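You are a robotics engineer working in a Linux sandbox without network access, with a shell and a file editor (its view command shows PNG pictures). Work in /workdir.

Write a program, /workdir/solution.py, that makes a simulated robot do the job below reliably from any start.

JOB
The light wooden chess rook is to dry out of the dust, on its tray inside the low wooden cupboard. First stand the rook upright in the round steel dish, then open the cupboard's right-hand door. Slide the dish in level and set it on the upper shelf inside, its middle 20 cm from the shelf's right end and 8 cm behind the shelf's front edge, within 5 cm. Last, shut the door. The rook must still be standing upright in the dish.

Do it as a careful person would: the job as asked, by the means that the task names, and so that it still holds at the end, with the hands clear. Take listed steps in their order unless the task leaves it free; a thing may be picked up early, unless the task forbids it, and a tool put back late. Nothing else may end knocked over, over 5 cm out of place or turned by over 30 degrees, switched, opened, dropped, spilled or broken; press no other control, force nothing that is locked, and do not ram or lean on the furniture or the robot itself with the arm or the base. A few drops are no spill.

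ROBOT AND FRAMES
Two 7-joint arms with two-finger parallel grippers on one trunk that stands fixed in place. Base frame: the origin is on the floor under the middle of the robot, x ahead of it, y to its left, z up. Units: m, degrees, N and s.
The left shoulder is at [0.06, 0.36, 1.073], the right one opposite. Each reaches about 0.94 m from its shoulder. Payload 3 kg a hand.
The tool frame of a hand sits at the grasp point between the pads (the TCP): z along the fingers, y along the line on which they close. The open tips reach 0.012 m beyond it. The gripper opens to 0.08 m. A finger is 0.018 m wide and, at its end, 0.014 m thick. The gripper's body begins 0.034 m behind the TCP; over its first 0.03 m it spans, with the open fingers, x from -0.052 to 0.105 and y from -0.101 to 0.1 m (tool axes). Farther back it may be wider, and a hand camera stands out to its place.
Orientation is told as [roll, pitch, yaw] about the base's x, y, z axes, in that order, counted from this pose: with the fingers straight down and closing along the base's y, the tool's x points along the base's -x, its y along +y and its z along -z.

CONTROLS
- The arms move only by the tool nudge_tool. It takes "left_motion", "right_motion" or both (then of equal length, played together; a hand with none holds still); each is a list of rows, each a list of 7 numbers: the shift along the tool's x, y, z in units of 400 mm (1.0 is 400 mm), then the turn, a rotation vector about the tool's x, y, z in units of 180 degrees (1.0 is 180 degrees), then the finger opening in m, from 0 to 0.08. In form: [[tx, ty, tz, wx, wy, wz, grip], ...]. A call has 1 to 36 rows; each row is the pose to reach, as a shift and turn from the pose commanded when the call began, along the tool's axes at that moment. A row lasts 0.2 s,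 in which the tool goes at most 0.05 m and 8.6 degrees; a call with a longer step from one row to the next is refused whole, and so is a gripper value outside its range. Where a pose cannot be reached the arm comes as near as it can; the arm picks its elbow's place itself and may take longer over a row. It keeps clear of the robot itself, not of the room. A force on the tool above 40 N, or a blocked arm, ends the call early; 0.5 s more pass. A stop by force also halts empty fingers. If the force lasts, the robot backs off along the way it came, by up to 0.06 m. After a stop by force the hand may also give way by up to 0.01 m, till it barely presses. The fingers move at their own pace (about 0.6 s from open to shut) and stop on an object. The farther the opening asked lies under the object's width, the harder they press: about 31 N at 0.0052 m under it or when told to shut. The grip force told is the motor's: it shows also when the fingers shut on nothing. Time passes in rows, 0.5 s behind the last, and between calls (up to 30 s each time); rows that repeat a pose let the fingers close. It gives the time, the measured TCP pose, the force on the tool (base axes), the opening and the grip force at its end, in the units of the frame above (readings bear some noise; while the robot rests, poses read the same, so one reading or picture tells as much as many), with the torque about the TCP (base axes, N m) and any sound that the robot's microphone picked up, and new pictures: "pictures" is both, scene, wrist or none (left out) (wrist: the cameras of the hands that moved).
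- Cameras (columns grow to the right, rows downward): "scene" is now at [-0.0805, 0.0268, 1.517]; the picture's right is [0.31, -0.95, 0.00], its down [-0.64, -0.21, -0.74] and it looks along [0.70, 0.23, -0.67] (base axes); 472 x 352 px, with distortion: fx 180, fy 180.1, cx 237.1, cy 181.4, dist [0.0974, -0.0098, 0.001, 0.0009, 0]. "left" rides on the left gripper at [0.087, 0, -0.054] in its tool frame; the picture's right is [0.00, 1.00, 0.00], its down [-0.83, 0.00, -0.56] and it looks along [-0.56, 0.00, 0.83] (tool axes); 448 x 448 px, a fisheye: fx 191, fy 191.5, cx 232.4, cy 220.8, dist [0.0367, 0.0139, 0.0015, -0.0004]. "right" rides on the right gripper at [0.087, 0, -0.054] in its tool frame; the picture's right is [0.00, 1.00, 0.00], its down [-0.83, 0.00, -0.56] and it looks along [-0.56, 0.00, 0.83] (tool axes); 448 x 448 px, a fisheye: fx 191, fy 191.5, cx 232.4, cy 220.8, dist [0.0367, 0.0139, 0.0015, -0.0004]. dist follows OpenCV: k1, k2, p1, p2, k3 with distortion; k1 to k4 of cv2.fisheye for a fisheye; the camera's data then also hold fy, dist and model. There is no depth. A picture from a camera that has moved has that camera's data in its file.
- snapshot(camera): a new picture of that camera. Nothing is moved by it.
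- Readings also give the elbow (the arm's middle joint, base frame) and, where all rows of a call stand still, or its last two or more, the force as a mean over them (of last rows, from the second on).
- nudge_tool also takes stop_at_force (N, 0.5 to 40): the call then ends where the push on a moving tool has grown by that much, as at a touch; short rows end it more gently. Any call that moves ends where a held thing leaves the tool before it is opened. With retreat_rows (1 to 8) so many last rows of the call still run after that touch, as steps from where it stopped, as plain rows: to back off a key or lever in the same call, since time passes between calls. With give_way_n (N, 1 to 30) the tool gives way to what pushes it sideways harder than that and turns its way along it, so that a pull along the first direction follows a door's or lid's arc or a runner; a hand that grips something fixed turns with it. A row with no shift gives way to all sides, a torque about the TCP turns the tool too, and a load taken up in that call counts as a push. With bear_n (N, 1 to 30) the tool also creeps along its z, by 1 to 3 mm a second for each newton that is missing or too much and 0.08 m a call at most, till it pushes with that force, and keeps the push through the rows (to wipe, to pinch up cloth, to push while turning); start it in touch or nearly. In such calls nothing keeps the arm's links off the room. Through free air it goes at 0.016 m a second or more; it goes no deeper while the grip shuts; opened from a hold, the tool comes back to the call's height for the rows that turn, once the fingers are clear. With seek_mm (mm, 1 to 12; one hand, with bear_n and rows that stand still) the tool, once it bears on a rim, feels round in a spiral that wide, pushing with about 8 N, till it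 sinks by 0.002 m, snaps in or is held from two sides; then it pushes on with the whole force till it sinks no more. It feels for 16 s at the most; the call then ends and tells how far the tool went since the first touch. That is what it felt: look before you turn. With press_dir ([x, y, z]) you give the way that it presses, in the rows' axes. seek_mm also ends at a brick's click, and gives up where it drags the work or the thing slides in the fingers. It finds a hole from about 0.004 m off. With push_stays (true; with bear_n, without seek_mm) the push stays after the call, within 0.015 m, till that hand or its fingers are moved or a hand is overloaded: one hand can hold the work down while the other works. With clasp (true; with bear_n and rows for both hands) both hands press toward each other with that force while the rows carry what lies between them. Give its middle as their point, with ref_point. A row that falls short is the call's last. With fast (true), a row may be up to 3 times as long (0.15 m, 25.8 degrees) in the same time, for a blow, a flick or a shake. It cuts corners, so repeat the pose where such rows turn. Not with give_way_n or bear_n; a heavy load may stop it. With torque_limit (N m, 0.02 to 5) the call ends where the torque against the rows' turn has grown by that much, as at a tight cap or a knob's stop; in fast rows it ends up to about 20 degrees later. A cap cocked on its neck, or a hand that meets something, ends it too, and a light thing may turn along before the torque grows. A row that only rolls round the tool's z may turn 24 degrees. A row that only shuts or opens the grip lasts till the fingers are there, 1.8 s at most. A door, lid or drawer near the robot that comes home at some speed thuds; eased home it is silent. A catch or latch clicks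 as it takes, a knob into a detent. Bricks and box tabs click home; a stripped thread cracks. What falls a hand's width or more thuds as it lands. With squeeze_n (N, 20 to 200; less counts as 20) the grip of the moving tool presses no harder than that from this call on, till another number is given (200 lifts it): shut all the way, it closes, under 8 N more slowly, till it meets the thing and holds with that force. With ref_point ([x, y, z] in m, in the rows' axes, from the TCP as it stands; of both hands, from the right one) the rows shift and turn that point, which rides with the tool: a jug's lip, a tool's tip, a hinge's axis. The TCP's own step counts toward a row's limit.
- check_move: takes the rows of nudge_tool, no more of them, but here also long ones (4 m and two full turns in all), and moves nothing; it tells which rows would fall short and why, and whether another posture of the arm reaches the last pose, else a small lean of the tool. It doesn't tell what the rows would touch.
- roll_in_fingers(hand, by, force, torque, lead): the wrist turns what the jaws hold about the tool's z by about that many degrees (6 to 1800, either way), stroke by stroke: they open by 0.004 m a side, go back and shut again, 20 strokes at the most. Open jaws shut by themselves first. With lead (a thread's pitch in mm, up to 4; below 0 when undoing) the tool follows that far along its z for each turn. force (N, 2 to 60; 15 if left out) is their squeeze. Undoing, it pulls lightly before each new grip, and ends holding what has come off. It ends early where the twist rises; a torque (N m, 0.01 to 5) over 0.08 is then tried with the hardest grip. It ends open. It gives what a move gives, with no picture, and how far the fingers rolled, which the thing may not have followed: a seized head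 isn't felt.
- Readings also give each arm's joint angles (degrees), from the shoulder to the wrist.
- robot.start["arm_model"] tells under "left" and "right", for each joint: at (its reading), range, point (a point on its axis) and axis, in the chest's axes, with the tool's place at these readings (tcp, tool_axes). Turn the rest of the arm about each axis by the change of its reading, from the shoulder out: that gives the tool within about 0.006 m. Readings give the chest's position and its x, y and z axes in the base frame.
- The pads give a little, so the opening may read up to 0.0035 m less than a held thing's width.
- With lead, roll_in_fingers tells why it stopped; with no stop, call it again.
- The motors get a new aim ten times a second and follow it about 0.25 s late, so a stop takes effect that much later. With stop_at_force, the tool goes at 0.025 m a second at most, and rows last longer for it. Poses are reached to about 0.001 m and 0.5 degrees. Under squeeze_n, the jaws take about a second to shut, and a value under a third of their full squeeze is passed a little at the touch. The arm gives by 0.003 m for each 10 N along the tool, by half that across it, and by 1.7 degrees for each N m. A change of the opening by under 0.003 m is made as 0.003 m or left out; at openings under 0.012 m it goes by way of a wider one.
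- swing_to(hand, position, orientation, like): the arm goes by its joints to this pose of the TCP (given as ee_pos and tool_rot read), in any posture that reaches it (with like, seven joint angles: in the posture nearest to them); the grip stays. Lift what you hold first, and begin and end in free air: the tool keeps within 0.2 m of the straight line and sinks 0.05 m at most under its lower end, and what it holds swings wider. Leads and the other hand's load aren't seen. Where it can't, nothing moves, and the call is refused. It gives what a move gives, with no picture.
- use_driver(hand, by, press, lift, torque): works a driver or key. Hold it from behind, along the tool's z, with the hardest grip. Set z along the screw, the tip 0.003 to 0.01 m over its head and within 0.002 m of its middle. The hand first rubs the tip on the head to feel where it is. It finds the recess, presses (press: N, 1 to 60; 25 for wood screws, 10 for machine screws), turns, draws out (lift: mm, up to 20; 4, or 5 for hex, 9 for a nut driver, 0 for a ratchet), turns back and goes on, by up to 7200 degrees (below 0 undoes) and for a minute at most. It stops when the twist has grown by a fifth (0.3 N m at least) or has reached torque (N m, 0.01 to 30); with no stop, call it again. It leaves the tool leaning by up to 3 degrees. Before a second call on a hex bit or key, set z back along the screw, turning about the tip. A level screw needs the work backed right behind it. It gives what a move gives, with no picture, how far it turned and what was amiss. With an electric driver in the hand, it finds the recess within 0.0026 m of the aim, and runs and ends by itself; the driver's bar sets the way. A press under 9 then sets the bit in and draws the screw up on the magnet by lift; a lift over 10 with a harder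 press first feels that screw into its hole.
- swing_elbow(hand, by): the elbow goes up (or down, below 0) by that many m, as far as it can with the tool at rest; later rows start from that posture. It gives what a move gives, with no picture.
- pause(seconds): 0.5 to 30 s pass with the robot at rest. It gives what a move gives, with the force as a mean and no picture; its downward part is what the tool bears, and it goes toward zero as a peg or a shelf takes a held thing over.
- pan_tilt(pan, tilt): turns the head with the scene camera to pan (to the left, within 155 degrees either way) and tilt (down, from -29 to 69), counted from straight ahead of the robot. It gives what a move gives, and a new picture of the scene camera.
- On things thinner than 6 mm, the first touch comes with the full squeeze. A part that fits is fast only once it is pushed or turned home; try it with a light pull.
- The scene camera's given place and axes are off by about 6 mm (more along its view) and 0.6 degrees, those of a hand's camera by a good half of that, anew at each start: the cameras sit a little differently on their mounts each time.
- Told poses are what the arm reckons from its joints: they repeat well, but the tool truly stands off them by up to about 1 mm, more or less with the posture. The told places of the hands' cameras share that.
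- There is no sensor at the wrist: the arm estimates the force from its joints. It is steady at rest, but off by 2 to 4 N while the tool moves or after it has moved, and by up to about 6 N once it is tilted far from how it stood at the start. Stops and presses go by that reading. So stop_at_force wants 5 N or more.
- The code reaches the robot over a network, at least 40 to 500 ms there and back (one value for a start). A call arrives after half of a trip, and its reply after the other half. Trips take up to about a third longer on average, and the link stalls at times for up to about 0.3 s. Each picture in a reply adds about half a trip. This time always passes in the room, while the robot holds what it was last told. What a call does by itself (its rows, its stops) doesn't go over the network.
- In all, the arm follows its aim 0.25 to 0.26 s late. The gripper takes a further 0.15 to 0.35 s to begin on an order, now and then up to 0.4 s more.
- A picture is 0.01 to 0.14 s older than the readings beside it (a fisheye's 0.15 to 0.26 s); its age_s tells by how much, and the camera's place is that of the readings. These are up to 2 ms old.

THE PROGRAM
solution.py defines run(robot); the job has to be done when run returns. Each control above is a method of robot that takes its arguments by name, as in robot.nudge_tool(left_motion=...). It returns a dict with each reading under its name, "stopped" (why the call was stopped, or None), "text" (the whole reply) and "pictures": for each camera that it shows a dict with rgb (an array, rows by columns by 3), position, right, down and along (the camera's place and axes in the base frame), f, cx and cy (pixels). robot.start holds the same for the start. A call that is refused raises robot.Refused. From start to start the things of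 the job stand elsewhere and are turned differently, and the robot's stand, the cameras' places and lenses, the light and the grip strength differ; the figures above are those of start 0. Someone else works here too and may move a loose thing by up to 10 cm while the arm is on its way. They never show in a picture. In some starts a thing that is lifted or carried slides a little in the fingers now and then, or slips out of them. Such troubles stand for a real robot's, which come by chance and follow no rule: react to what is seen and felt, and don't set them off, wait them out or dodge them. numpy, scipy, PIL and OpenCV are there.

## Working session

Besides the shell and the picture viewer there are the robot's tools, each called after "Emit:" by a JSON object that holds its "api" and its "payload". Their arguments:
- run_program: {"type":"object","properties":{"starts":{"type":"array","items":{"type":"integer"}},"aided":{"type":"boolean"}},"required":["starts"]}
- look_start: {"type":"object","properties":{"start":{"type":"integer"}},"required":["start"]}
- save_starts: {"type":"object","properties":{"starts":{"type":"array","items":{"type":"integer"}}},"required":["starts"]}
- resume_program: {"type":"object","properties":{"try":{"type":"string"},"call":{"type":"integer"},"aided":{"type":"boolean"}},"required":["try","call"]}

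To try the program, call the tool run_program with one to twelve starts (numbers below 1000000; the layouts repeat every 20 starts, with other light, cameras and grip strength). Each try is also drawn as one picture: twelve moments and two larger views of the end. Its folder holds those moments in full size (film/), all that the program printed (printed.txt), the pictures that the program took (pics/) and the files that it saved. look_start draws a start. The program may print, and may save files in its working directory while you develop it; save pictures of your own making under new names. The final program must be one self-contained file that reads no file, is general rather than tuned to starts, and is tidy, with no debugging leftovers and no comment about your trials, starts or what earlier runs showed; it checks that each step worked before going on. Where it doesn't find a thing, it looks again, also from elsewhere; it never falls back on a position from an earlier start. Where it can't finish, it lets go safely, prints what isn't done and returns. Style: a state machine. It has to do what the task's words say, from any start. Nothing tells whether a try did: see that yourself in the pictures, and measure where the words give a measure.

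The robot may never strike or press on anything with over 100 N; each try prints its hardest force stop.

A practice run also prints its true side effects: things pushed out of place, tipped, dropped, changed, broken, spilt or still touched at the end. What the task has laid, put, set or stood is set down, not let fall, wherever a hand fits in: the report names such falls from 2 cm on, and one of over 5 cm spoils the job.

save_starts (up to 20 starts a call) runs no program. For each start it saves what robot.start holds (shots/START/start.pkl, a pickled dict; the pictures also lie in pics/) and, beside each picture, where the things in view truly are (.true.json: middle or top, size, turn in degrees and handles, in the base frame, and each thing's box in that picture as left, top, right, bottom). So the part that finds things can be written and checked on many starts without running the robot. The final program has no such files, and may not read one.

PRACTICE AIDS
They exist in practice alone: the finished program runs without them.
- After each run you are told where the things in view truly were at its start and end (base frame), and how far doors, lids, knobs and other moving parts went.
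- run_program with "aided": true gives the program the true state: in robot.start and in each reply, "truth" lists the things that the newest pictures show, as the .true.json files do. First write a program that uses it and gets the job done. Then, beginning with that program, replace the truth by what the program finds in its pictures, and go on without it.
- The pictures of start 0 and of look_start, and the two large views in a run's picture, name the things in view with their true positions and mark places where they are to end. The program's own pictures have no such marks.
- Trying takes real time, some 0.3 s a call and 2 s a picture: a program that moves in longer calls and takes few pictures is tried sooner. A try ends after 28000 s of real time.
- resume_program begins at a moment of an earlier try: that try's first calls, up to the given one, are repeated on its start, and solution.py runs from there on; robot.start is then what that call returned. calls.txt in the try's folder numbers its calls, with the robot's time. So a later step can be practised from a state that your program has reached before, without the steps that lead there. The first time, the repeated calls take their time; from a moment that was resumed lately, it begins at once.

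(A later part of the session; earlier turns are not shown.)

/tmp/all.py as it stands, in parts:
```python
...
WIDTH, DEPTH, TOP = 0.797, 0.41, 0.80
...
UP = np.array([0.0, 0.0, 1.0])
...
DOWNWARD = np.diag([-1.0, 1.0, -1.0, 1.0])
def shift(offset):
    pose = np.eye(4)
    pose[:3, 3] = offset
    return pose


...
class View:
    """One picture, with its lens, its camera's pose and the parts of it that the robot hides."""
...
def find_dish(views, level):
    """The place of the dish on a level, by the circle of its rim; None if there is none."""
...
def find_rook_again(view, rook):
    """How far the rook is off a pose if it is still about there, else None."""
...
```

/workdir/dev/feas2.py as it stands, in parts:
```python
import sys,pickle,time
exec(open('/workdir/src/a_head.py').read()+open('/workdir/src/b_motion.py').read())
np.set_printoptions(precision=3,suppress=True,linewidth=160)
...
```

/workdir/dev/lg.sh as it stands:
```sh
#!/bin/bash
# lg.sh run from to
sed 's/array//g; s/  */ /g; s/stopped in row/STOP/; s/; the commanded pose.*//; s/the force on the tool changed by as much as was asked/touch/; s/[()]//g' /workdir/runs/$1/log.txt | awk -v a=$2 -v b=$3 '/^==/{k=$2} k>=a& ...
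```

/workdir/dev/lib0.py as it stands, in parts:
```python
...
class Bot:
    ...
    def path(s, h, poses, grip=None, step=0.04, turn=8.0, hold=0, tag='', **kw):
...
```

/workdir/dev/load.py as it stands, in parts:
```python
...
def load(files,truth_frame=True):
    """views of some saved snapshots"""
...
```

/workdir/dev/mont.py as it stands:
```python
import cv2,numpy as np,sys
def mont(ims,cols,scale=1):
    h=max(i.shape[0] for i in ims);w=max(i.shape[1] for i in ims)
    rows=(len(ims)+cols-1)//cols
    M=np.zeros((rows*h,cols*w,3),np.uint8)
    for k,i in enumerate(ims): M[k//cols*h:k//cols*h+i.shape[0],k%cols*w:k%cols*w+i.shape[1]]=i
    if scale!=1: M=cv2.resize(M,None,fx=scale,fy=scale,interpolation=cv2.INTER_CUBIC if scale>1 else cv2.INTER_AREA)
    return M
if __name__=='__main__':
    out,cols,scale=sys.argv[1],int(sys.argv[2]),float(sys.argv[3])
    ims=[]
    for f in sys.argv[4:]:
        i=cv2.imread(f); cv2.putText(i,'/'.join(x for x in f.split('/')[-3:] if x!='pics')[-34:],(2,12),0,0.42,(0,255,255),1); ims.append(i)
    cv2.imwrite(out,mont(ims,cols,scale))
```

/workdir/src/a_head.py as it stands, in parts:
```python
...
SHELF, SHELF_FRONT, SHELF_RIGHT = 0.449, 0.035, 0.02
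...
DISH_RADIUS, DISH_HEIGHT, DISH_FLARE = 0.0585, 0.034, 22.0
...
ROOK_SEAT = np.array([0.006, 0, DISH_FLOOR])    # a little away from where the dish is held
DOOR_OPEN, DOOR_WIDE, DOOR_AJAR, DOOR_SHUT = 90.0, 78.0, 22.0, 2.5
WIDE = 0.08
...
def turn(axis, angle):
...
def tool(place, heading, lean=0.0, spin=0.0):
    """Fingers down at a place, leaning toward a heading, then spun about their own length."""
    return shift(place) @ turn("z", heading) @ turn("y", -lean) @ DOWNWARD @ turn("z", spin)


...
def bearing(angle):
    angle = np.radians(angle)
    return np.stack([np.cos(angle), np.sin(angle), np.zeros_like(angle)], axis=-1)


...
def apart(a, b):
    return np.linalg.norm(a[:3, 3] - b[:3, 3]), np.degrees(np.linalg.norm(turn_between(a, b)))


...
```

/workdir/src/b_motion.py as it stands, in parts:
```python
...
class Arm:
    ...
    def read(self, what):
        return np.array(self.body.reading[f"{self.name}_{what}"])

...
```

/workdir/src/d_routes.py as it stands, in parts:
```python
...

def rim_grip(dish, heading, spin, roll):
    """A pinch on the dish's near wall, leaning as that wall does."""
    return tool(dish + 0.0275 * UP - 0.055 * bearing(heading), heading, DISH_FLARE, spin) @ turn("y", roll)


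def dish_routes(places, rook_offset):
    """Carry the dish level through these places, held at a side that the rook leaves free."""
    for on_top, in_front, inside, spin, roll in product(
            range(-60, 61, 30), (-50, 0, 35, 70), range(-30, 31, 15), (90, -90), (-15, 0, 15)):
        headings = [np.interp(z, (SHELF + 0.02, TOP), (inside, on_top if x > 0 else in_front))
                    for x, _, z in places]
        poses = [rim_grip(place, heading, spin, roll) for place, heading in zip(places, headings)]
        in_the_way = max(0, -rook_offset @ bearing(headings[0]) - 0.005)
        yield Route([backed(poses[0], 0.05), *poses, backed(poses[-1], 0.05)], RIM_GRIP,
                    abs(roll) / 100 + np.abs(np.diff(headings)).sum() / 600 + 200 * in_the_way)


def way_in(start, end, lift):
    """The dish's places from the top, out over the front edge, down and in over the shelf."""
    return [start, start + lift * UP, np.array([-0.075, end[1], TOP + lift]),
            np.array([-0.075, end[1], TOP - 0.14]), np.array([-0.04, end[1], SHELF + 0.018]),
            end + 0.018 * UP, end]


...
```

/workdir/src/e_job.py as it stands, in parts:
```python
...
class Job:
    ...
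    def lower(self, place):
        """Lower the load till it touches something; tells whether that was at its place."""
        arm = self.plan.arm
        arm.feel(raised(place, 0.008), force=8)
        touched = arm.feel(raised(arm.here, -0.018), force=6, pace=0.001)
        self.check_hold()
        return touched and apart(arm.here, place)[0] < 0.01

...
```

View /tmp/held.png

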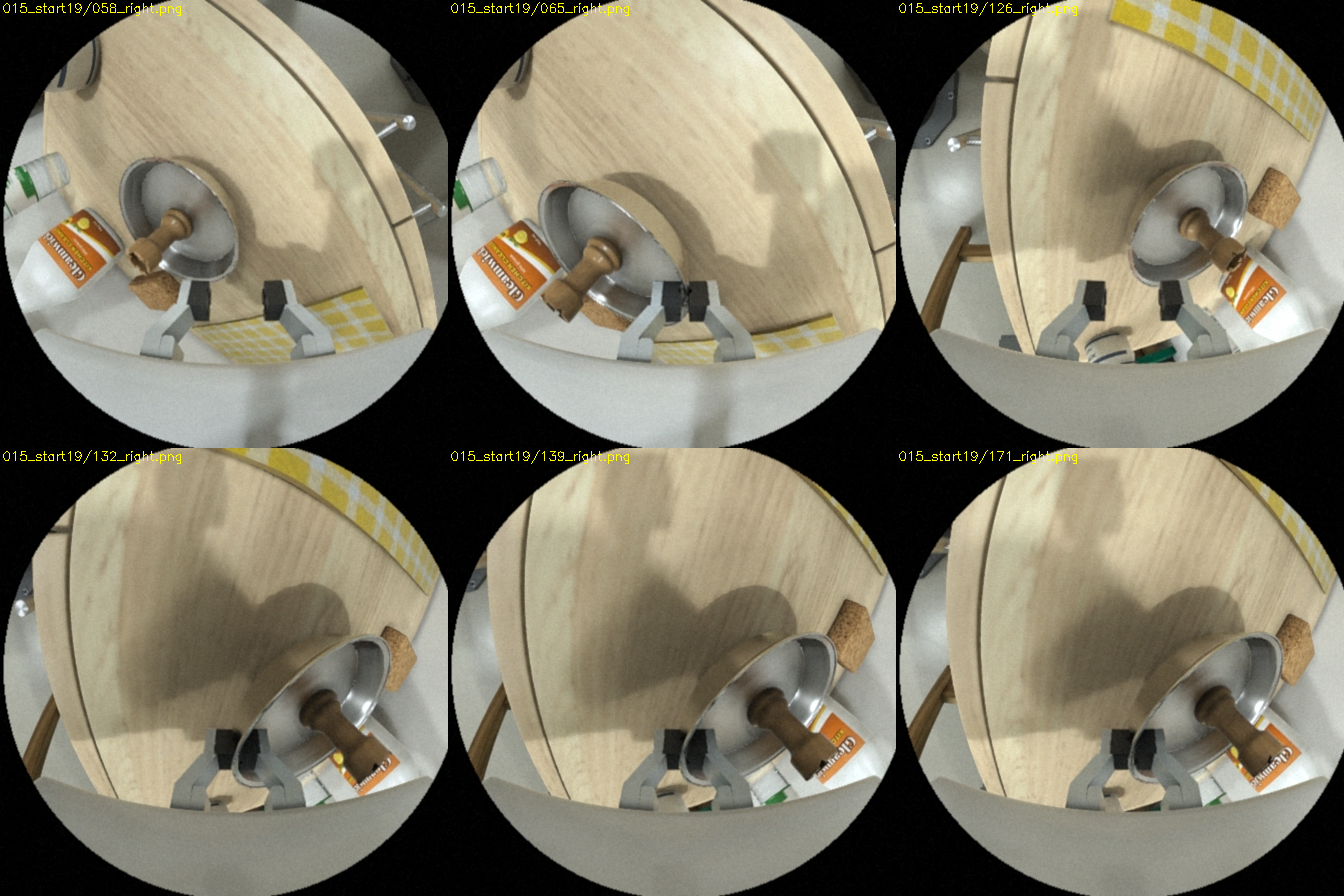

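```bash
cd /workdir && cat runs/015_start19/pics/065_right.json | head -50 | tr -d ' \n'; echo; cat > dev/t_held.py <<'EOF'
exec(open('/workdir/dev/load.py').read())
from PIL import Image
import re
for run in sorted(glob.glob('/workdir/runs/015_start*')):
    pk=sorted(glob.glob(run+'/v*.pkl'),key=lambda f:int(os.path.basename(f).split('_')[1]))
    D=[pickle.load(open(f,'rb')) for f in pk]
    pos=[list(d['pictures'].values())[0]['position'] for d in D]
    pics=[f for f in sorted(glob.glob(run+'/pics/*.png')) if '/000_' not in f]
    truth=[l.strip()[-50:] for l in open(run+'/log.txt') if l.startswith('HOLD') and 'array' in l]
    k=0; print(run)
    for f in pics:
        j=json.load(open(f[:-4]+'.json')); j['rgb']=np.array(Image.open(f).convert('RGB'))
        if k<len(pos) and np.array_equal(j['rgb'],list(D[k]['pictures'].values())[0]['rgb']): k+=1; n=0; continue
        b,V=load([pk[k-1]],False); d=D[k-1]; arm=V[0].arm
        lens=np.linalg.inv(arm.pose)@V[0].told
        hover=np.linalg.inv(b.room.frame)@arm.pose
        dish=find_dish(V,TOP); r0=find_rook_again(V[0],d['rook'])
        told=shift(j['position']); told[:3,:3]=np.transpose([j[a] for a in ('right','down','along')])
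        P=told@np.linalg.inv(lens)
        b.reading=dict(b.reading); b.reading[arm.name+'_ee_pos']=P[:3,3]; b.reading[arm.name+'_width']=.003
        b.reading[arm.name+'_tool_rot']=Rotation.from_matrix((P@DOWNWARD)[:3,:3]).as_euler('xyz',degrees=True)
        v=View(j,b,arm)
        want=dish+.018*UP if n==0 else np.array([.15,.29,TOP+.018]); n+=1
        sc=[]
        for dz in np.arange(-.016,.0041,.002):
            p=find_dish([v],want[2]+dz); sc.append(find_dish.score.max())
        p=find_dish([v],want[2]); s=find_dish.score.max()
        r1=find_rook_again(v,shift(want-dish)@d['rook'])
        print('  ',f[-14:],truth.pop(0) if truth else '', 'dz',round(-16+2*np.argmax(sc)),'%.2f %.2f'%(max(sc),s), None if p is None else np.round(1000*(p-want))[:2], 'rook',None if r1 is None or r0 is None else np.round(1000*(r1-r0))[:2])
EOF
python3 dev/t_held.py 2>&1 | cut -c1-170
```

```text
{"position":[0.6412,-0.1321,0.897],"right":[-0.6566,0.658,-0.3686],"down":[0.4388,0.7307,0.523],"along":[0.6136,0.1816,-0.7686],"f":191.0,"cx":232.4,"cy":220.8,"fy":191.5,"dist":[0.0367,0.0139,0.0015,-0.0004],"model":"fisheye","age_s":0.171}
/workdir/runs/015_start0
   s/069_left.png g 0 w 0.0027 (array([  2., -48.,  28.]), 1, -13.0) dz -4 0.36 0.28 [-10.   4.] rook None
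   s/077_left.png g 5 w 0.0027 (array([  2., -47.,  27.]), 1, -13.0) dz -2 0.36 0.33 [-9.  6.] rook None
   s/111_left.png g 0 w 0.0046 (array([  0., -47.,  32.]), 0, -11.0) dz -6 0.38 0.25 None rook None
   s/119_left.png g 5 w 0.0046 (array([  1., -47.,  32.]), 1, -11.0) dz -4 0.39 0.29 [-4.  8.] rook None
   s/152_left.png  leg 0 w 0.0042 (array([ 1., 46., 27.]), 1, -10.0) dz 0 0.31 0.31 [-3.  3.] rook [-1.  0.]
   s/159_left.png  leg 5 w 0.0042 (array([ 2., 47., 27.]), 1, -10.0) dz 2 0.32 0.29 [2. 1.] rook [ 1. -1.]
   s/193_left.png eg 0 w 0.0031 (array([ -1., -47.,  30.]), 2, -5.0) dz -4 0.36 0.25 None rook [-3.  5.]
   s/200_left.png eg 5 w 0.0025 (array([ -0., -47.,  38.]), 4, -4.0) dz -6 0.36 0.28 [250. -74.] rook None
   s/230_left.png eg 0 w 0.0046 (array([  2., -47.,  27.]), 1, -3.0) dz -8 0.34 0.27 [-9.  4.] rook [-5.  2.]
   s/237_left.png eg 5 w 0.0036 (array([  2., -47.,  31.]), 3, -8.0) dz -6 0.33 0.26 [-19.  12.] rook [-7.  4.]
/workdir/runs/015_start1
   s/069_left.png eg 0 w 0.0029 (array([ -1., -48.,  26.]), 2, 38.0) dz -16 0.32 0.32 [-5.  2.] rook None
   s/077_left.png eg 5 w 0.0029 (array([  0., -48.,  27.]), 2, 38.0) dz 0 0.34 0.34 [-3.  2.] rook [-0.  5.]
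   s/111_left.png eg 0 w 0.0043 (array([ -0., -47.,  28.]), 1, 39.0) dz 4 0.38 0.32 [ 3. -2.] rook [ 2. -0.]
   s/119_left.png eg 5 w 0.0032 (array([  1., -47.,  30.]), 3, 32.0) dz 4 0.36 0.30 [-4.  2.] rook [ 1. -2.]
   s/151_left.png eg 0 w 0.0034 (array([ -3., -47.,  28.]), 1, 36.0) dz -2 0.33 0.33 [-1.  4.] rook [-1.  8.]
   s/159_left.png eg 5 w 0.0027 (array([ -2., -47.,  29.]), 2, 38.0) dz 0 0.33 0.33 [241. -80.] rook [1. 7.]
   s/191_left.png eg 0 w 0.0027 (array([ -3., -48.,  29.]), 3, 42.0) dz -6 0.35 0.27 [-2.  3.] rook [-6.  5.]
   s/198_left.png eg 5 w 0.0025 (array([ -3., -47.,  33.]), 2, 43.0) dz -6 0.36 0.28 [-2.  7.] rook None
   s/228_left.png eg 0 w 0.0039 (array([  2., -48.,  28.]), 1, 43.0) dz -2 0.40 0.38 [-6. -1.] rook [-2. -2.]
   s/235_left.png eg 5 w 0.0022 (array([  1., -47.,  41.]), 3, 39.0) dz -14 0.41 0.27 [-37.   2.] rook None
/workdir/runs/015_start19
   /065_right.png leg 0 w 0.0043 (array([  1., -48.,  37.]), 1, 4.0) dz -4 0.32 0.32 [231. -86.] rook None
   /132_right.png    leg 0 w 0.0032 (array([ 2., 47., 27.]), 1, 0.0) dz -6 0.30 0.29 [-3.  5.] rook [-3.  5.]
   /139_right.png    leg 5 w 0.0025 (array([ 1., 48., 29.]), 2, 1.0) dz 2 0.33 0.30 [-4.  2.] rook None
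   /171_right.png    leg 0 w 0.0037 (array([ 1., 48., 31.]), 1, 2.0) dz 0 0.33 0.33 [-4.  5.] rook None
   /178_right.png    leg 5 w 0.0037 (array([ 2., 48., 31.]), 1, 3.0) dz 0 0.33 0.33 [-1.  2.] rook None
   /209_right.png leg 0 w 0.0037 (array([  2., -48.,  28.]), 0, 2.0) dz -16 0.34 0.33 [-5.  1.] rook [-3.  0.]
   /216_right.png eg 5 w 0.0025 (array([  2., -47.,  32.]), 3, -1.0) dz -16 0.37 0.30 [-14.   0.] rook [-6. -3.]
   /245_right.png leg 0 w 0.0045 (array([  1., -48.,  30.]), 1, 0.0) dz -4 0.33 0.29 [-5.  5.] rook [-3.  7.]
   /252_right.png leg 5 w 0.0045 (array([  1., -48.,  32.]), 2, 0.0) dz -4 0.33 0.31 [-2.  4.] rook None
/workdir/runs/015_start6
   s/070_left.png g 0 w 0.0034 (array([ -2., -47.,  30.]), 2, -42.0) dz -6 0.32 0.24 None rook [-1.  7.]
   s/078_left.png g 5 w 0.0034 (array([ -1., -47.,  29.]), 1, -42.0) dz -6 0.32 0.26 [257. -81.] rook [-1.  9.]
   s/113_left.png g 0 w 0.0039 (array([  2., -48.,  31.]), 1, -44.0) dz 2 0.38 0.38 [-4. -1.] rook [-2.  0.]
   s/121_left.png g 5 w 0.0039 (array([  1., -47.,  31.]), 1, -44.0) dz 0 0.38 0.38 [-4.  2.] rook [-2.  2.]
   s/154_left.png g 0 w 0.0034 (array([ -2., -48.,  27.]), 1, -40.0) dz 0 0.32 0.32 [243. -80.] rook [1. 4.]
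   s/161_left.png g 5 w 0.0034 (array([ -2., -48.,  27.]), 1, -40.0) dz 0 0.32 0.32 [240. -79.] rook [4. 5.]
   s/193_left.png g 0 w 0.0031 (array([ -3., -47.,  32.]), 1, -35.0) dz -4 0.34 0.26 [255. -84.] rook [-6.  4.]
   s/200_left.png g 5 w 0.0031 (array([ -3., -47.,  32.]), 1, -35.0) dz -6 0.35 0.27 [250. -77.] rook [-5.  7.]
   s/232_left.png g 0 w 0.0039 (array([ -2., -47.,  28.]), 1, -33.0) dz -4 0.37 0.28 [-6.  5.] rook None
   s/239_left.png g 5 w 0.0039 (array([ -2., -48.,  29.]), 1, -32.0) dz -6 0.37 0.26 [-4. 11.] rook None
```

```bash
cd /workdir && cp -r src /tmp/src_before_deep && python3 - <<'EOF'
import re
p='src/d_routes.py'; s=open(p).read()
old=s[s.index('def rim_grip'):s.index('def dish_routes')]
new='''def rim_grip(dish, heading, spin, roll):
    """A pinch on the dish's near wall, leaning as that wall does and as deep as the dish's floor allows."""
    height = 0.0248 + 0.009 * abs(np.sin(np.radians(roll)))
    radius = DISH_RADIUS - 0.001 - (DISH_HEIGHT - height) * np.tan(np.radians(DISH_FLARE))
    return tool(dish + height * UP - radius * bearing(heading), heading, DISH_FLARE, spin) @ turn("y", roll)


'''
s=s.replace(old,new)
s=s.replace("(SHELF + 0.02, TOP)","(SHELF + SHELF_CLEARANCE, TOP)")
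s=s.replace("np.array([-0.04, end[1], SHELF + 0.018]),\n            end + 0.018 * UP, end]","np.array([-0.04, end[1], SHELF + SHELF_CLEARANCE]),\n            end + SHELF_CLEARANCE * UP, end]")
open(p,'w').write(s)
p='src/a_head.py'; s=open(p).read()
s=s.replace("DOOR_OPEN, DOOR_WIDE","SHELF_CLEARANCE = 0.028                         # under the dish as it slides in\nDOOR_OPEN, DOOR_WIDE",1)
open(p,'w').write(s)
p='src/e_job.py'; s=open(p).read()
s=s.replace("return touched and apart(arm.here, place)[0] < 0.01","return touched and apart(arm.here, place)[0] < 0.02")
open(p,'w').write(s)
EOF
grep -n "SHELF_CLEARANCE" src/*.py; dev/lg.sh 015_start1 12 14 | head -60
```

```text
src/a_head.py:37:SHELF_CLEARANCE = 0.028                         # under the dish as it slides in
src/d_routes.py:90:        headings = [np.interp(z, (SHELF + SHELF_CLEARANCE, TOP), (inside, on_top if x > 0 else in_front))
src/d_routes.py:101:            np.array([-0.075, end[1], TOP - 0.14]), np.array([-0.04, end[1], SHELF + SHELF_CLEARANCE]),
src/d_routes.py:102:            end + SHELF_CLEARANCE * UP, end]
```

```bash
cd /workdir && sed -i 's/return touched and apart(arm.here, place)\[0\] < 0.02$/return touched and apart(arm.here, place)[0] < 0.018/' src/e_job.py && grep -n "return touched" src/e_job.py && sed -n '/^def rim_grip/,/^def door_routes/p' src/d_routes.py && cat src/*.py dev/wrap.py > solution.py && python3 -c "import ast;ast.parse(open('solution.py').read())"
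```

```text
267:        return touched and apart(arm.here, place)[0] < 0.018
def rim_grip(dish, heading, spin, roll):
    """A pinch on the dish's near wall, leaning as that wall does and as deep as the dish's floor allows."""
    height = 0.0248 + 0.009 * abs(np.sin(np.radians(roll)))
    radius = DISH_RADIUS - 0.001 - (DISH_HEIGHT - height) * np.tan(np.radians(DISH_FLARE))
    return tool(dish + height * UP - radius * bearing(heading), heading, DISH_FLARE, spin) @ turn("y", roll)


def dish_routes(places, rook_offset):
    """Carry the dish level through these places, held at a side that the rook leaves free."""
    for on_top, in_front, inside, spin, roll in product(
            range(-60, 61, 30), (-50, 0, 35, 70), range(-30, 31, 15), (90, -90), (-15, 0, 15)):
        headings = [np.interp(z, (SHELF + SHELF_CLEARANCE, TOP), (inside, on_top if x > 0 else in_front))
                    for x, _, z in places]
        poses = [rim_grip(place, heading, spin, roll) for place, heading in zip(places, headings)]
        in_the_way = max(0, -rook_offset @ bearing(headings[0]) - 0.005)
        yield Route([backed(poses[0], 0.05), *poses, backed(poses[-1], 0.05)], RIM_GRIP,
                    abs(roll) / 100 + np.abs(np.diff(headings)).sum() / 600 + 200 * in_the_way)


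def way_in(start, end, lift):
    """The dish's places from the top, out over the front edge, down and in over the shelf."""
    return [start, start + lift * UP, np.array([-0.075, end[1], TOP + lift]),
            np.array([-0.075, end[1], TOP - 0.14]), np.array([-0.04, end[1], SHELF + SHELF_CLEARANCE]),
            end + SHELF_CLEARANCE * UP, end]


def door_routes(angles):
```

Emit:
{"api": "run_program", "payload": {"starts": [4,7,11,14,18,39], "aided": true}}

```text
start 4: the program ran to its end; ended at 299 s after 152 calls; force stops 0; side effects: none; picture: runs/016_start4/film.png
truly, at the start (base frame, m): chess rook middle [0.576, 0.56, 0.828], turned -138.0 degrees; parts dish top [0.613, 0.415, 0.814], turned -164.0 degrees; right paint cupboard door middle [0.591, 0.274, 0.441], turned to 0.0 degrees (shut 0.0, open 108.0); steel parts dish middle [0.613, 0.415, 0.817], turned -164.0 degrees; duster middle [0.444, 0.708, 0.803], its own corners [[0.218, 0.695, 0.803], [0.456, 0.483, 0.803], [0.668, 0.722, 0.804], [0.431, 0.932, 0.806]], 100% lying open; lid middle [0.75, 0.283, 0.863], turned -30.0 degrees; white paint pot middle [0.75, 0.283, 0.833], turned -30.0 degrees; motor lead plug middle [0.931, -0.022, 0.852], turned -45.0 degrees; motor lead middle [0.853, -0.177, 0.811]; spray bottle trigger middle [0.776, 0.544, 1.025], turned to -0.0 degrees (shut 0.0, open 20.0); sanding block middle [0.707, 0.608, 0.815], turned 35.0 degrees; left outlet switch middle [0.987, -0.068, 0.844], turned to -12.0 degrees (shut -12.0, open 12.0); spray bottle middle [0.806, 0.523, 0.935], turned -35.0 degrees
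truly, at the end (base frame, m): right paint cupboard door middle [0.591, 0.274, 0.441], turned to 0.0 degrees (shut 0.0, open 108.0); duster middle [0.444, 0.708, 0.803], its own corners [[0.218, 0.695, 0.803], [0.456, 0.483, 0.803], [0.668, 0.722, 0.804], [0.431, 0.932, 0.806]], 100% lying open
truly, parts that move: right paint cupboard door turns from 0 (shut) to 108 (open) degrees: 0 at the start, 0 to 90.8 on the way, 0 at the end; spray bottle trigger turns from 0 (shut) to 20 (open) degrees: -0 at the start, -0 to -0 on the way, -0 at the end; left outlet switch turns from -12 (shut) to 12 (open) degrees: -12 at the start, -12 to -12 on the way, -12 at the end; left paint cupboard door turns from 0 (shut) to 108 (open) degrees: 0 at the start, 0 to 0 on the way, 0 at the end
The job is done.

start 7: the program ran to its end; ended at 279 s after 154 calls; force stops 0; side effects: none; picture: runs/016_start7/film.png
truly, at the start (base frame, m): chess rook middle [0.616, 0.564, 0.828], turned -151.0 degrees; parts dish top [0.607, 0.402, 0.814], turned -45.0 degrees; right paint cupboard door middle [0.591, 0.274, 0.441], turned to 0.0 degrees (shut 0.0, open 108.0); steel parts dish middle [0.607, 0.402, 0.817], turned -45.0 degrees; spray bottle trigger middle [0.776, 0.544, 1.025], turned to -0.0 degrees (shut 0.0, open 20.0); duster middle [0.444, 0.708, 0.803], its own corners [[0.218, 0.695, 0.803], [0.456, 0.483, 0.803], [0.668, 0.722, 0.804], [0.431, 0.932, 0.806]], 100% lying open; lid middle [0.75, 0.283, 0.863], turned -30.0 degrees; sanding block middle [0.707, 0.608, 0.815], turned 35.0 degrees; spray bottle middle [0.806, 0.523, 0.935], turned -35.0 degrees; white paint pot middle [0.75, 0.283, 0.833], turned -30.0 degrees
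truly, at the end (base frame, m): right paint cupboard door middle [0.591, 0.274, 0.441], turned to -0.0 degrees (shut 0.0, open 108.0); duster middle [0.444, 0.708, 0.803], its own corners [[0.218, 0.695, 0.803], [0.456, 0.483, 0.803], [0.668, 0.722, 0.804], [0.431, 0.932, 0.806]], 100% lying open
truly, parts that move: right paint cupboard door turns from 0 (shut) to 108 (open) degrees: 0 at the start, 0 to 90.2 on the way, -0 at the end; spray bottle trigger turns from 0 (shut) to 20 (open) degrees: -0 at the start, -0 to -0 on the way, -0 at the end; left paint cupboard door turns from 0 (shut) to 108 (open) degrees: 0 at the start, 0 to 0 on the way, 0 at the end; left outlet switch turns from -12 (shut) to 12 (open) degrees: -12 at the start, -12 to -12 on the way, -12 at the end
The job is done.

start 11: the program ran to its end; ended at 364 s after 179 calls; force stops 0; side effects: none; picture: runs/016_start11/film.png
truly, at the start (base frame, m): chess rook middle [0.472, 0.491, 0.828], turned 25.0 degrees; parts dish top [0.574, 0.434, 0.814], turned -37.0 degrees; right paint cupboard door middle [0.52, 0.274, 0.441], turned to 0.0 degrees (shut 0.0, open 108.0); steel parts dish middle [0.574, 0.434, 0.817], turned -37.0 degrees; motor lead plug middle [0.861, -0.022, 0.852], turned -45.0 degrees; lid middle [0.679, 0.283, 0.863], turned -30.0 degrees; motor lead middle [0.782, -0.177, 0.811]; spray bottle trigger middle [0.705, 0.544, 1.025], turned to -0.0 degrees (shut 0.0, open 20.0); left outlet switch middle [0.916, -0.068, 0.844], turned to -12.0 degrees (shut -12.0, open 12.0); white paint pot middle [0.679, 0.283, 0.833], turned -30.0 degrees; spray bottle middle [0.735, 0.523, 0.935], turned -35.0 degrees; duster middle [0.373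, 0.708, 0.803], its own corners [[0.148, 0.695, 0.803], [0.385, 0.483, 0.803], [0.597, 0.722, 0.804], [0.361, 0.932, 0.806]], 100% lying open; sanding block middle [0.636, 0.608, 0.815], turned 35.0 degrees; lid middle [0.827, 0.417, 1.01], turned -45.0 degrees
truly, at the end (base frame, m): right paint cupboard door middle [0.52, 0.274, 0.441], turned to -0.0 degrees (shut 0.0, open 108.0); duster middle [0.373, 0.708, 0.803], its own corners [[0.148, 0.695, 0.803], [0.385, 0.483, 0.803], [0.597, 0.722, 0.804], [0.361, 0.932, 0.806]], 100% lying open; spray bottle trigger middle [0.705, 0.544, 1.025], turned to -0.0 degrees (shut 0.0, open 20.0)
truly, parts that move: right paint cupboard door turns from 0 (shut) to 108 (open) degrees: 0 at the start, 0 to 97.3 on the way, -0 at the end; spray bottle trigger turns from 0 (shut) to 20 (open) degrees: -0 at the start, -0 to -0 on the way, -0 at the end; left outlet switch turns from -12 (shut) to 12 (open) degrees: -12 at the start, -12 to -12 on the way, -12 at the end; left paint cupboard door turns from 0 (shut) to 108 (open) degrees: 0 at the start, 0 to 0 on the way, 0 at the end
check_shelf: stopped in row 3 (left hand): the arm was blocked; the commanded pose is now the measured one
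The job is done.

start 14: the program ran to its end; ended at 257 s after 149 calls; force stops 0; side effects: none; picture: runs/016_start14/film.png
truly, at the start (base frame, m): chess rook middle [0.65, 0.739, 0.828], turned -41.0 degrees; parts dish top [0.706, 0.636, 0.814], turned 130.0 degrees; right paint cupboard door middle [0.662, 0.486, 0.441], turned to 0.0 degrees (shut 0.0, open 108.0); steel parts dish middle [0.706, 0.636, 0.817], turned 130.0 degrees; duster middle [0.515, 0.92, 0.803], its own corners [[0.289, 0.907, 0.803], [0.526, 0.695, 0.803], [0.739, 0.934, 0.804], [0.502, 1.144, 0.806]], 100% lying open
truly, at the end (base frame, m): right paint cupboard door middle [0.662, 0.486, 0.441], turned to 0.0 degrees (shut 0.0, open 108.0)
truly, parts that move: right paint cupboard door turns from 0 (shut) to 108 (open) degrees: 0 at the start, 0 to 90.7 on the way, 0 at the end; spray bottle trigger turns from 0 (shut) to 20 (open) degrees: -0 at the start, -0 to -0 on the way, -0 at the end; left paint cupboard door turns from 0 (shut) to 108 (open) degrees: 0 at the start, 0 to 0 on the way, 0 at the end; left outlet switch turns from -12 (shut) to 12 (open) degrees: -12 at the start, -12 to -12 on the way, -12 at the end
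The job is done.

start 18: the program ran to its end; ended at 279 s after 154 calls; force stops 0; side effects: none; picture: runs/016_start18/film.png
truly, at the start (base frame, m): chess rook middle [0.492, 0.439, 0.828], turned 25.0 degrees; parts dish top [0.572, 0.373, 0.814], turned -35.0 degrees; right paint cupboard door middle [0.52, 0.204, 0.441], turned to 0.0 degrees (shut 0.0, open 108.0); steel parts dish middle [0.572, 0.373, 0.817], turned -35.0 degrees; duster middle [0.373, 0.638, 0.803], its own corners [[0.147, 0.624, 0.803], [0.385, 0.413, 0.803], [0.597, 0.651, 0.804], [0.36, 0.861, 0.806]], 100% lying open; spray bottle trigger middle [0.705, 0.474, 1.025], turned to -0.0 degrees (shut 0.0, open 20.0); sanding block middle [0.636, 0.538, 0.815], turned 35.0 degrees; spray bottle middle [0.735, 0.453, 0.935], turned -35.0 degrees; motor lead plug middle [0.861, -0.092, 0.852], turned -45.0 degrees; lid middle [0.679, 0.212, 0.863], turned -30.0 degrees; white paint pot middle [0.679, 0.212, 0.833], turned -30.0 degrees; motor lead middle [0.782, -0.247, 0.811]; left outlet switch middle [0.916, -0.139, 0.844], turned to -12.0 degrees (shut -12.0, open 12.0)
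truly, at the end (base frame, m): right paint cupboard door middle [0.52, 0.204, 0.441], turned to 0.0 degrees (shut 0.0, open 108.0); duster middle [0.373, 0.638, 0.803], its own corners [[0.147, 0.624, 0.803], [0.385, 0.413, 0.803], [0.597, 0.651, 0.804], [0.36, 0.861, 0.806]], 100% lying open
truly, parts that move: right paint cupboard door turns from 0 (shut) to 108 (open) degrees: 0 at the start, 0 to 89.9 on the way, 0 at the end; spray bottle trigger turns from 0 (shut) to 20 (open) degrees: -0 at the start, -0 to -0 on the way, -0 at the end; left outlet switch turns from -12 (shut) to 12 (open) degrees: -12 at the start, -12 to -12 on the way, -12 at the end; left paint cupboard door turns from 0 (shut) to 108 (open) degrees: 0 at the start, 0 to 0 on the way, 0 at the end
The job is done.

start 39: the program ran to its end; ended at 302 s after 153 calls; force stops 0; side effects: none; picture: runs/016_start39/film.png
truly, at the start (base frame, m): chess rook middle [0.668, -0.022, 0.828], turned -127.0 degrees; parts dish top [0.756, -0.126, 0.814], turned 5.0 degrees; right paint cupboard door middle [0.612, -0.224, 0.441], turned to 0.0 degrees (shut 0.0, open 108.0); steel parts dish middle [0.756, -0.126, 0.817], turned 5.0 degrees; top paint cupboard shelf top [0.82, -0.025, 0.449], turned -90.0 degrees; lid middle [0.73, -0.33, 0.863], turned -75.0 degrees
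truly, at the end (base frame, m): chess rook middle [0.723, -0.203, 0.491], turned -125.0 degrees; right paint cupboard door middle [0.612, -0.224, 0.441], turned to -0.0 degrees (shut 0.0, open 108.0); steel parts dish middle [0.719, -0.205, 0.466], turned 6.0 degrees; top paint cupboard shelf top [0.82, -0.025, 0.449], turned -90.0 degrees; motor lead middle [0.478, -0.728, 0.811]
truly, parts that move: right paint cupboard door turns from 0 (shut) to 108 (open) degrees: 0 at the start, 0 to 90.2 on the way, -0 at the end; spray bottle trigger turns from 0 (shut) to 20 (open) degrees: -0 at the start, -0 to -0 on the way, -0 at the end; left outlet switch turns from -12 (shut) to 12 (open) degrees: -12 at the start, -12 to -12 on the way, -12 at the end; second left parts cabinet drawer slides from 0 (shut) to 125 (open) mm: 0 at the start, 0 to 0 on the way, 0 at the end; left paint cupboard door turns from 0 (shut) to 108 (open) degrees: 0 at the start, 0 to 0 on the way, 0 at the end
The job is done.
```

```bash
cd /workdir && grep -n "^==" runs/016_start11/log.txt | tr '\n' ' '; echo; dev/lg.sh 016_start11 6 12
```

```text
1:== 1 locate 3:== 2 survey 22:== 3 move_rook 40:== 4 survey 57:== 5 open_door 70:== 6 open_door 82:== 7 survey 99:== 8 stow_dish 119:== 9 check_shelf 129:== 10 survey 148:== 11 check_shelf 160:== 12 shut_door 176:== 13 shut_door 194:== 14 check_door 211:== 15 retire 
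== 6 open_door
 swing l 0 t 108.5 [-0.1313 0.2013 0.8834] F [1.7, -0.2, 0.0] w 0.0397 0.0 q [ 23 8 8 138 -14 59 2] 
 swing l 0 t 110.5 [-0.0668 0.1887 0.8362] F [1.7, -1.4, 0.8] w 0.0397 0.1 q [ 10 10 9 148 -5 22 0] 
 nudge l 2 t 112.2 [-0.0663 0.1891 0.8363] F [2.3, -1.0, 0.7] w 0.0557 0.1 q [ 10 10 9 149 -4 21 -1] 
 nudge l 2 t 113.5 [-0.0663 0.1891 0.8363] F [2.3, -1.0, 0.7] w 0.0557 0.0 q [ 10 10 9 149 -4 21 -1] 
 nudge l 2 t 114.8 [-0.0669 0.1882 0.8261] F [2.6, -0.1, 0.6] w 0.0557 0.0 q [ 10 12 8 148 -5 20 0] 
 nudge l 11 t 117.8 [-0.0667 0.1893 0.7857] F [0.2, 0.6, 1.0] w 0.0557 0.1 q [ 12 19 6 147 -8 14 2] 
 nudge l 2 t 120.7 [-0.0667 0.1894 0.7858] F [0.3, 0.7, 1.3] w 0.018 19.1 q [ 12 19 6 147 -8 14 2] 
 nudge l 36 t 128.8 [-0.1992 0.0092 0.7859] F [1.2, 3.3, 2.5] w 0.018 18.8 q [ 44 33 -4 119 5 28 82] 
 nudge l 2 t 131.1 [-0.1992 0.0093 0.7859] F [-0.6, 0.5, -0.6] w 0.056 0.0 q [ 44 33 -4 119 5 28 82] 
 nudge l 4 t 132.8 [-0.2005 0.0093 0.8352] F [1.5, 0.9, -0.6] w 0.056 0.1 q [ 44 26 -5 121 4 33 82] 
 cpu 0.7 dish [0.157 0.277 0.8 ] rook [0.1631, 0.2764, 0.814 ], [0., 0., 1.] door 90.0 plan 'left', 0.22, False
== 7 survey
 swing l 0 t 135.7 [0.0311 0.2073 0.9886] F [1.2, -0.1, 0.3] w 0.056 0.1 q [ 35 -6 -25 138 -16 50 106] 
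 nudge l 2 t 138.4 [0.0316 0.2085 0.9886] F [1.4, -0.1, 0.6] w 0.08 0.2 q [ 35 -6 -25 138 -17 50 106] 
 nudge l 2 t 139.7 [0.0316 0.2084 0.9886] F [1.4, -0.1, 0.6] w 0.08 0.1 q [ 35 -6 -25 138 -17 50 106] 
 snap 15 [[0.1669, 0.2744, 0.842 ], 0, [0.1598, 0.2744, 0.817 ], 0] 90.3
 nudge l 2 t 141.7 [0.0695 0.1924 0.9908] F [-0.1, 0.7, -1.4] w 0.08 0.0 q [ 34 0 -26 131 -13 50 101] 
 snap 16 [[0.1669, 0.2744, 0.842 ], 0, [0.1598, 0.2744, 0.817 ], 0] 90.3
 nudge l 8 t 144.8 [-0.0494 0.3175 0.9874] F [1.5, 0.0, -0.6] w 0.08 0.1 q [ 34 -38 -24 167 -46 47 90] 
 snap 17 [[0.1669, 0.2744, 0.842 ], 0, [0.1598, 0.2744, 0.817 ], 0] 90.3
 nudge l 2 t 146.7 [-0.0316 0.2814 0.9934] F [0.8, 1.2, -0.1] w 0.08 0.0 q [ 36 -29 -24 160 -43 45 89] 
 snap 18 [[0.1669, 0.2744, 0.842 ], 0, [0.1598, 0.2744, 0.817 ], 0] 90.3
 nudge l 8 t 150.0 [0.055 0.42 0.9876] F [1.0, -0.7, -0.3] w 0.08 0.1 q [ 30 -49 -54 163 -49 50 22] 
 snap 19 [[0.1669, 0.2744, 0.842 ], 0, [0.1598, 0.2744, 0.817 ], 0] 90.3
 nudge l 2 t 151.9 [0.0447 0.3806 0.9912] F [1.9, 0.1, 0.7] w 0.08 0.0 q [ 37 -45 -52 161 -46 50 27] 
 snap 20 [[0.1669, 0.2744, 0.842 ], 0, [0.1598, 0.2744, 0.817 ], 0] 90.3
 cpu 2.4 dish [0.157 0.278 0.8 ] rook [0.1638, 0.2769, 0.814 ], [0., 0., 1.] door 90.0 plan 'left', 1.94, False
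 frame [0.6567 0.1257] 44.85708317971955 mount [0.0004 0.0014 0.0097]
== 8 stow_dish
 swing l 0 t 163.6 [0.0244 0.2983 0.8891] F [0.0, 0.3, 0.2] w 0.08 0.1 q [ 72 -2 -71 148 -6 42 -6] 
 swing l 0 t 165.8 [0.0847 0.2651 0.8724] F [2.6, -0.6, 0.1] w 0.08 0.0 q [ 83 35 -73 145 16 26 -43] 
 nudge l 2 t 169.2 [0.0846 0.2653 0.8722] F [2.7, -0.6, 0.1] w 0.029 0.1 q [ 83 35 -73 145 16 26 -43] 
 nudge l 2 t 170.4 [0.0846 0.2653 0.8722] F [2.7, -0.8, 0.1] w 0.029 0.0 q [ 83 35 -73 145 16 26 -43] 
 snap 21 [[0.1669, 0.2744, 0.842 ], 0, [0.1598, 0.2744, 0.817 ], 0] 90.3
 nudge l 2 t 172.4 [0.0884 0.2663 0.8627] F [2.5, -1.5, 0.9] w 0.029 0.1 q [ 80 36 -70 144 16 25 -43] 
 nudge l 10 t 175.3 [0.1038 0.2773 0.8271] F [-0.3, 0.3, -1.7] w 0.029 0.0 q [ 70 38 -60 143 18 20 -45] 
 nudge l 2 t 177.1 [0.1038 0.2771 0.8272] F [0.7, 0.6, -0.7] w 0.0046 31.6 q [ 70 38 -61 143 18 20 -45] 
 nudge l 2 t 178.3 [0.1028 0.2772 0.8447] F [0.8, 1.9, -4.7] w 0.0046 32.0 q [ 73 36 -65 144 17 22 -45] 
 nudge l 16 t 182.6 [-0.1198 0.1893 0.8438] F [0.9, 2.9, -3.3] w 0.0046 31.7 q [103 41 -69 136 28 56 2] 
 nudge l 10 t 185.5 [-0.1272 0.2082 0.6865] F [1.1, 1.8, -4.2] w 0.0046 31.8 q [ 88 54 -42 136 40 30 -15] 
 swing l 0 t 186.7 [-0.1272 0.2081 0.6868] F [1.1, 2.1, -4.6] w 0.0046 32.3 q [ 89 54 -42 136 41 30 -16] 
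 nudge l 12 t 190.0 [-0.0933 0.2343 0.5037] F [0.8, 1.6, -2.8] w 0.0046 32.3 q [ 67 79 -19 120 42 -3 -38] 
 nudge l 10 t 193.0 [0.0624 0.2337 0.5043] F [1.1, -0.2, -4.2] w 0.0046 32.2 q [ 45 82 -23 111 31 -6 -48] 
 nudge l 6 t 195.1 [0.0621 0.2339 0.4845] F [1.6, -0.6, -4.3] w 0.0046 32.4 q [ 45 85 -23 108 31 -5 -47] 
 nudge l 19 t 198.0 [0.0621 0.2342 0.4763] F [0.7, -0.1, -3.0] w 0.0046 31.7 q [ 45 87 -23 106 31 -5 -46] STOP 10 left hand: touch
 nudge l 2 t 199.7 [0.0621 0.234 0.4763] F [0.9, -0.2, -0.4] w 0.0296 0.0 q [ 44 86 -22 106 31 -6 -47] 
 nudge l 4 t 201.4 [0.0417 0.226 0.5211] F [1.8, 2.0, -0.3] w 0.0296 0.1 q [ 48 79 -23 115 31 -6 -47] 
 cpu 7.3 dish [0.115 0.22 0.449] rook [0.1218, 0.2189, 0.463 ], [0., 0., 1.] door 90.0 plan 'left', 1.98, False
== 9 check_shelf
 swing l 0 t 204.2 [-0.1013 0.2045 0.5181] F [3.6, -0.2, -0.7] w 0.0296 0.1 q [ 37 69 0 114 74 -3 -35] 
 swing l 0 t 206.1 [-0.017 0.2198 0.5382] F [0.6, -0.3, 0.3] w 0.0296 0.1 q [ 42 72 -11 108 106 -3 -44] 
 swing l 0 t 207.9 [0.0298 0.2203 0.559 ] F [-0.4, 0.3, -1.5] w 0.0296 0.1 q [ 44 74 -19 100 140 -6 -57] 
 nudge l 2 t 209.7 [0.03 0.2201 0.559 ] F [0.5, 0.0, -2.0] w 0.08 0.1 q [ 44 74 -19 100 140 -6 -57] 
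 nudge l 2 t 210.9 [0.0301 0.22 0.559 ] F [0.4, -0.1, -2.1] w 0.08 0.0 q [ 44 74 -19 100 140 -6 -57] 
 snap 22 [[0.1223, 0.2157, 0.491 ], 0, [0.1167, 0.2171, 0.466 ], 0] 90.3
 nudge l 3 t 213.1 [-0.0021 0.1909 0.5776] F [2.3, 2.1, -0.8] w 0.08 0.1 q [ 44 71 -15 98 139 -12 -55] STOP 3 left hand: the arm was blocked
 TROUBLE STOP 3 left hand: the arm was blocked
 cpu 0.8 dish [0.115 0.22 0.449] rook [0.1218, 0.2189, 0.463 ], [0., 0., 1.] door 90.0 plan 'left', 1.16, False
== 10 survey
 swing l 0 t 216.8 [-0.0635 0.125 0.6814] F [1.3, -0.2, -1.2] w 0.08 0.1 q [ 31 43 -2 122 101 11 -45] ['stops so far: 1']
 swing l 0 t 218.7 [-0.1777 0.1766 0.8039] F [2.3, 1.2, 0.5] w 0.08 0.1 q [ 18 16 10 146 64 34 -35] ['stops so far: 1']
 swing l 0 t 220.7 [-0.2289 0.3881 0.8521] F [-0.3, 0.2, 0.1] w 0.08 0.1 q [ 5 -12 22 170 26 57 -25] ['stops so far: 1']
 swing l 0 t 222.4 [0.0367 0.3854 0.992 ] F [1.3, -1.1, -1.1] w 0.08 0.0 q [-14 -32 2 164 11 40 -45] ['stops so far: 1']
 nudge l 2 t 223.7 [0.0362 0.3849 0.992 ] F [-0.1, -0.3, -0.5] w 0.08 0.1 q [-14 -32 2 165 11 40 -45] ['stops so far: 1']
 snap 23 [[0.1223, 0.2157, 0.491 ], 0, [0.1167, 0.2171, 0.466 ], 0] 96.8
 nudge l 2 t 225.6 [0.0637 0.4157 0.9881] F [1.9, -0.2, -0.1] w 0.08 0.0 q [-17 -29 -2 163 9 39 -51] ['stops so far: 1']
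 snap 24 [[0.1223, 0.2157, 0.491 ], 0, [0.1167, 0.2171, 0.466 ], 0] 96.8
 nudge l 14 t 229.9 [-0.0308 0.2815 0.9933] F [0.6, 0.7, -0.7] w 0.08 0.0 q [-30 -38 49 162 18 36 46] ['stops so far: 1']
 snap 25 [[0.1223, 0.2157, 0.491 ], 0, [0.1167, 0.2171, 0.466 ], 0] 96.8
 nudge l 2 t 231.8 [-0.0487 0.3179 0.9866] F [2.6, 0.0, 0.9] w 0.08 0.0 q [-22 -45 44 170 21 37 44] ['stops so far: 1']
 snap 26 [[0.1223, 0.2157, 0.491 ], 0, [0.1167, 0.2171, 0.466 ], 0] 96.8
 nudge l 14 t 236.1 [0.0701 0.2027 0.991 ] F [-0.2, -0.9, -0.8] w 0.08 0.1 q [-88 -29 91 128 23 59 104] ['stops so far: 1']
 snap 27 [[0.1223, 0.2157, 0.491 ], 0, [0.1167, 0.2171, 0.466 ], 0] 96.8
 nudge l 2 t 238.0 [0.0305 0.1982 0.9882] F [1.2, 0.2, 0.5] w 0.08 0.2 q [-78 -33 85 131 28 60 104] ['stops so far: 1']
 snap 28 [[0.1223, 0.2157, 0.491 ], 0, [0.1167, 0.2171, 0.466 ], 0] 96.8
 cpu 3.3 dish None rook False door 97.0 plan 'left', 1.85, False
 frame [0.6567 0.1257] 44.85708317971955 mount [0.0004 0.0014 0.0097]
== 11 check_shelf
 swing l 0 t 243.2 [-0.0955 0.0948 1.0142] F [1.8, 0.5, 0.3] w 0.08 0.0 q [-43 -6 61 134 51 53 49] ['stops so far: 1']
 swing l 0 t 245.6 [-0.2245 0.0758 0.8886] F [1.2, 2.2, 0.8] w 0.08 0.0 q [-12 19 40 137 77 46 -7] ['stops so far: 1']
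 swing l 0 t 248.3 [-0.1234 0.1061 0.6566] F [-0.5, 0.9, 0.7] w 0.08 0.1 q [ 18 47 8 121 109 23 -76] ['stops so far: 1']
 swing l 0 t 250.8 [0.0303 0.2496 0.5594] F [1.8, 0.7, 0.0] w 0.08 0.0 q [ 50 75 -24 107 136 1 -137] ['stops so far: 1']
 nudge l 2 t 252.1 [0.0302 0.2498 0.5593] F [1.9, 0.6, 0.0] w 0.08 0.0 q [ 50 75 -24 107 136 1 -137] ['stops so far: 1']
 snap 29 [[0.1223, 0.2157, 0.491 ], 0, [0.1167, 0.2171, 0.466 ], 0] 96.8
 nudge l 3 t 254.2 [-0.0199 0.2998 0.5886] F [1.3, 1.0, -0.7] w 0.08 0.1 q [ 65 71 -29 123 146 10 -138] ['stops so far: 1']
 snap 30 [[0.1223, 0.2157, 0.491 ], 0, [0.1167, 0.2171, 0.466 ], 0] 96.8
 nudge l 5 t 256.7 [-0.0497 0.1999 0.6491] F [0.9, 2.2, -0.1] w 0.08 0.0 q [ 52 58 -15 115 130 -12 -132] ['stops so far: 1']
 snap 31 [[0.1223, 0.2157, 0.491 ], 0, [0.1167, 0.2171, 0.466 ], 0] 96.8
 cpu 2.8 dish [0.116 0.22 0.449] rook [0.1199, 0.2178, 0.463 ], [0., 0., 1.] door 97.0 plan 'left', 1.96, False
== 12 shut_door
 swing l 0 t 262.8 [-0.1761 0.0859 0.6498] F [1.2, 1.3, 0.2] w 0.08 0.1 q [ 42 48 -7 119 84 30 -102] ['stops so far: 1']
 swing l 0 t 265.0 [-0.2832 0.1833 0.7504] F [0.5, 0.9, 1.4] w 0.08 0.1 q [ 28 38 5 123 37 70 -72] ['stops so far: 1']
 swing l 0 t 268.0 [0.0676 0.2772 0.9754] F [2.2, 1.2, 0.5] w 0.08 0.2 q [-11 4 2 127 19 75 -36] ['stops so far: 1']
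 swing l 0 t 270.9 [0.1353 0.6211 1.1953] F [-0.3, -0.8, 0.6] w 0.08 0.0 q [-50 -30 0 130 0 80 0] ['stops so far: 1']
 swing r 0 t 273.9 [-0.4798 -0.3091 1.019 ] F [-1.2, -2.6, 1.0] w 0.08 0.1 q [ -8 -8 0 136 0 52 -10] ['stops so far: 1']
 swing r 0 t 276.2 [-0.2986 -0.0274 0.8357] F [-0.1, -1.7, -0.8] w 0.08 0.0 q [ 34 14 -2 141 1 24 -20] ['stops so far: 1']
 nudge r 2 t 277.9 [-0.299 -0.0274 0.8356] F [0.1, -0.6, -0.1] w 0.056 0.0 q [ 34 14 -2 142 1 24 -20] ['stops so far: 1']
 nudge r 2 t 279.2 [-0.299 -0.0274 0.8356] F [0.2, -0.7, -0.1] w 0.056 0.1 q [ 34 14 -2 142 1 24 -20] ['stops so far: 1']
 nudge r 2 t 280.5 [-0.2988 -0.0273 0.8262] F [-1.5, -0.4, 0.7] w 0.056 0.1 q [ 34 16 -2 142 1 22 -20] ['stops so far: 1']
 nudge r 11 t 283.6 [-0.2989 -0.0279 0.7864] F [-0.5, -0.2, 2.2] w 0.056 0.1 q [ 34 22 -1 140 1 17 -20] ['stops so far: 1']
 nudge r 2 t 286.3 [-0.2987 -0.0276 0.7864] F [-0.8, -0.3, 0.9] w 0.018 19.1 q [ 33 22 -1 140 1 18 -21] ['stops so far: 1']
 nudge r 36 t 294.4 [-0.1051 0.2825 0.7858] F [-4.8, -1.7, 1.8] w 0.018 18.3 q [ 73 48 -13 91 15 42 77] ['stops so far: 1']
 nudge r 2 t 296.5 [-0.1051 0.2825 0.7857] F [-1.6, -2.7, -0.6] w 0.056 0.1 q [ 73 48 -13 91 14 42 77] ['stops so far: 1']
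 nudge r 4 t 298.2 [-0.105 0.2811 0.8349] F [-0.1, 0.3, -1.0] w 0.056 0.1 q [ 74 43 -14 92 13 46 77] ['stops so far: 1']
 cpu 1.5 dish [0.116 0.22 0.449] rook [0.1199, 0.2178, 0.463 ], [0., 0., 1.] door 22.0 plan 'right', 0.16, False
```

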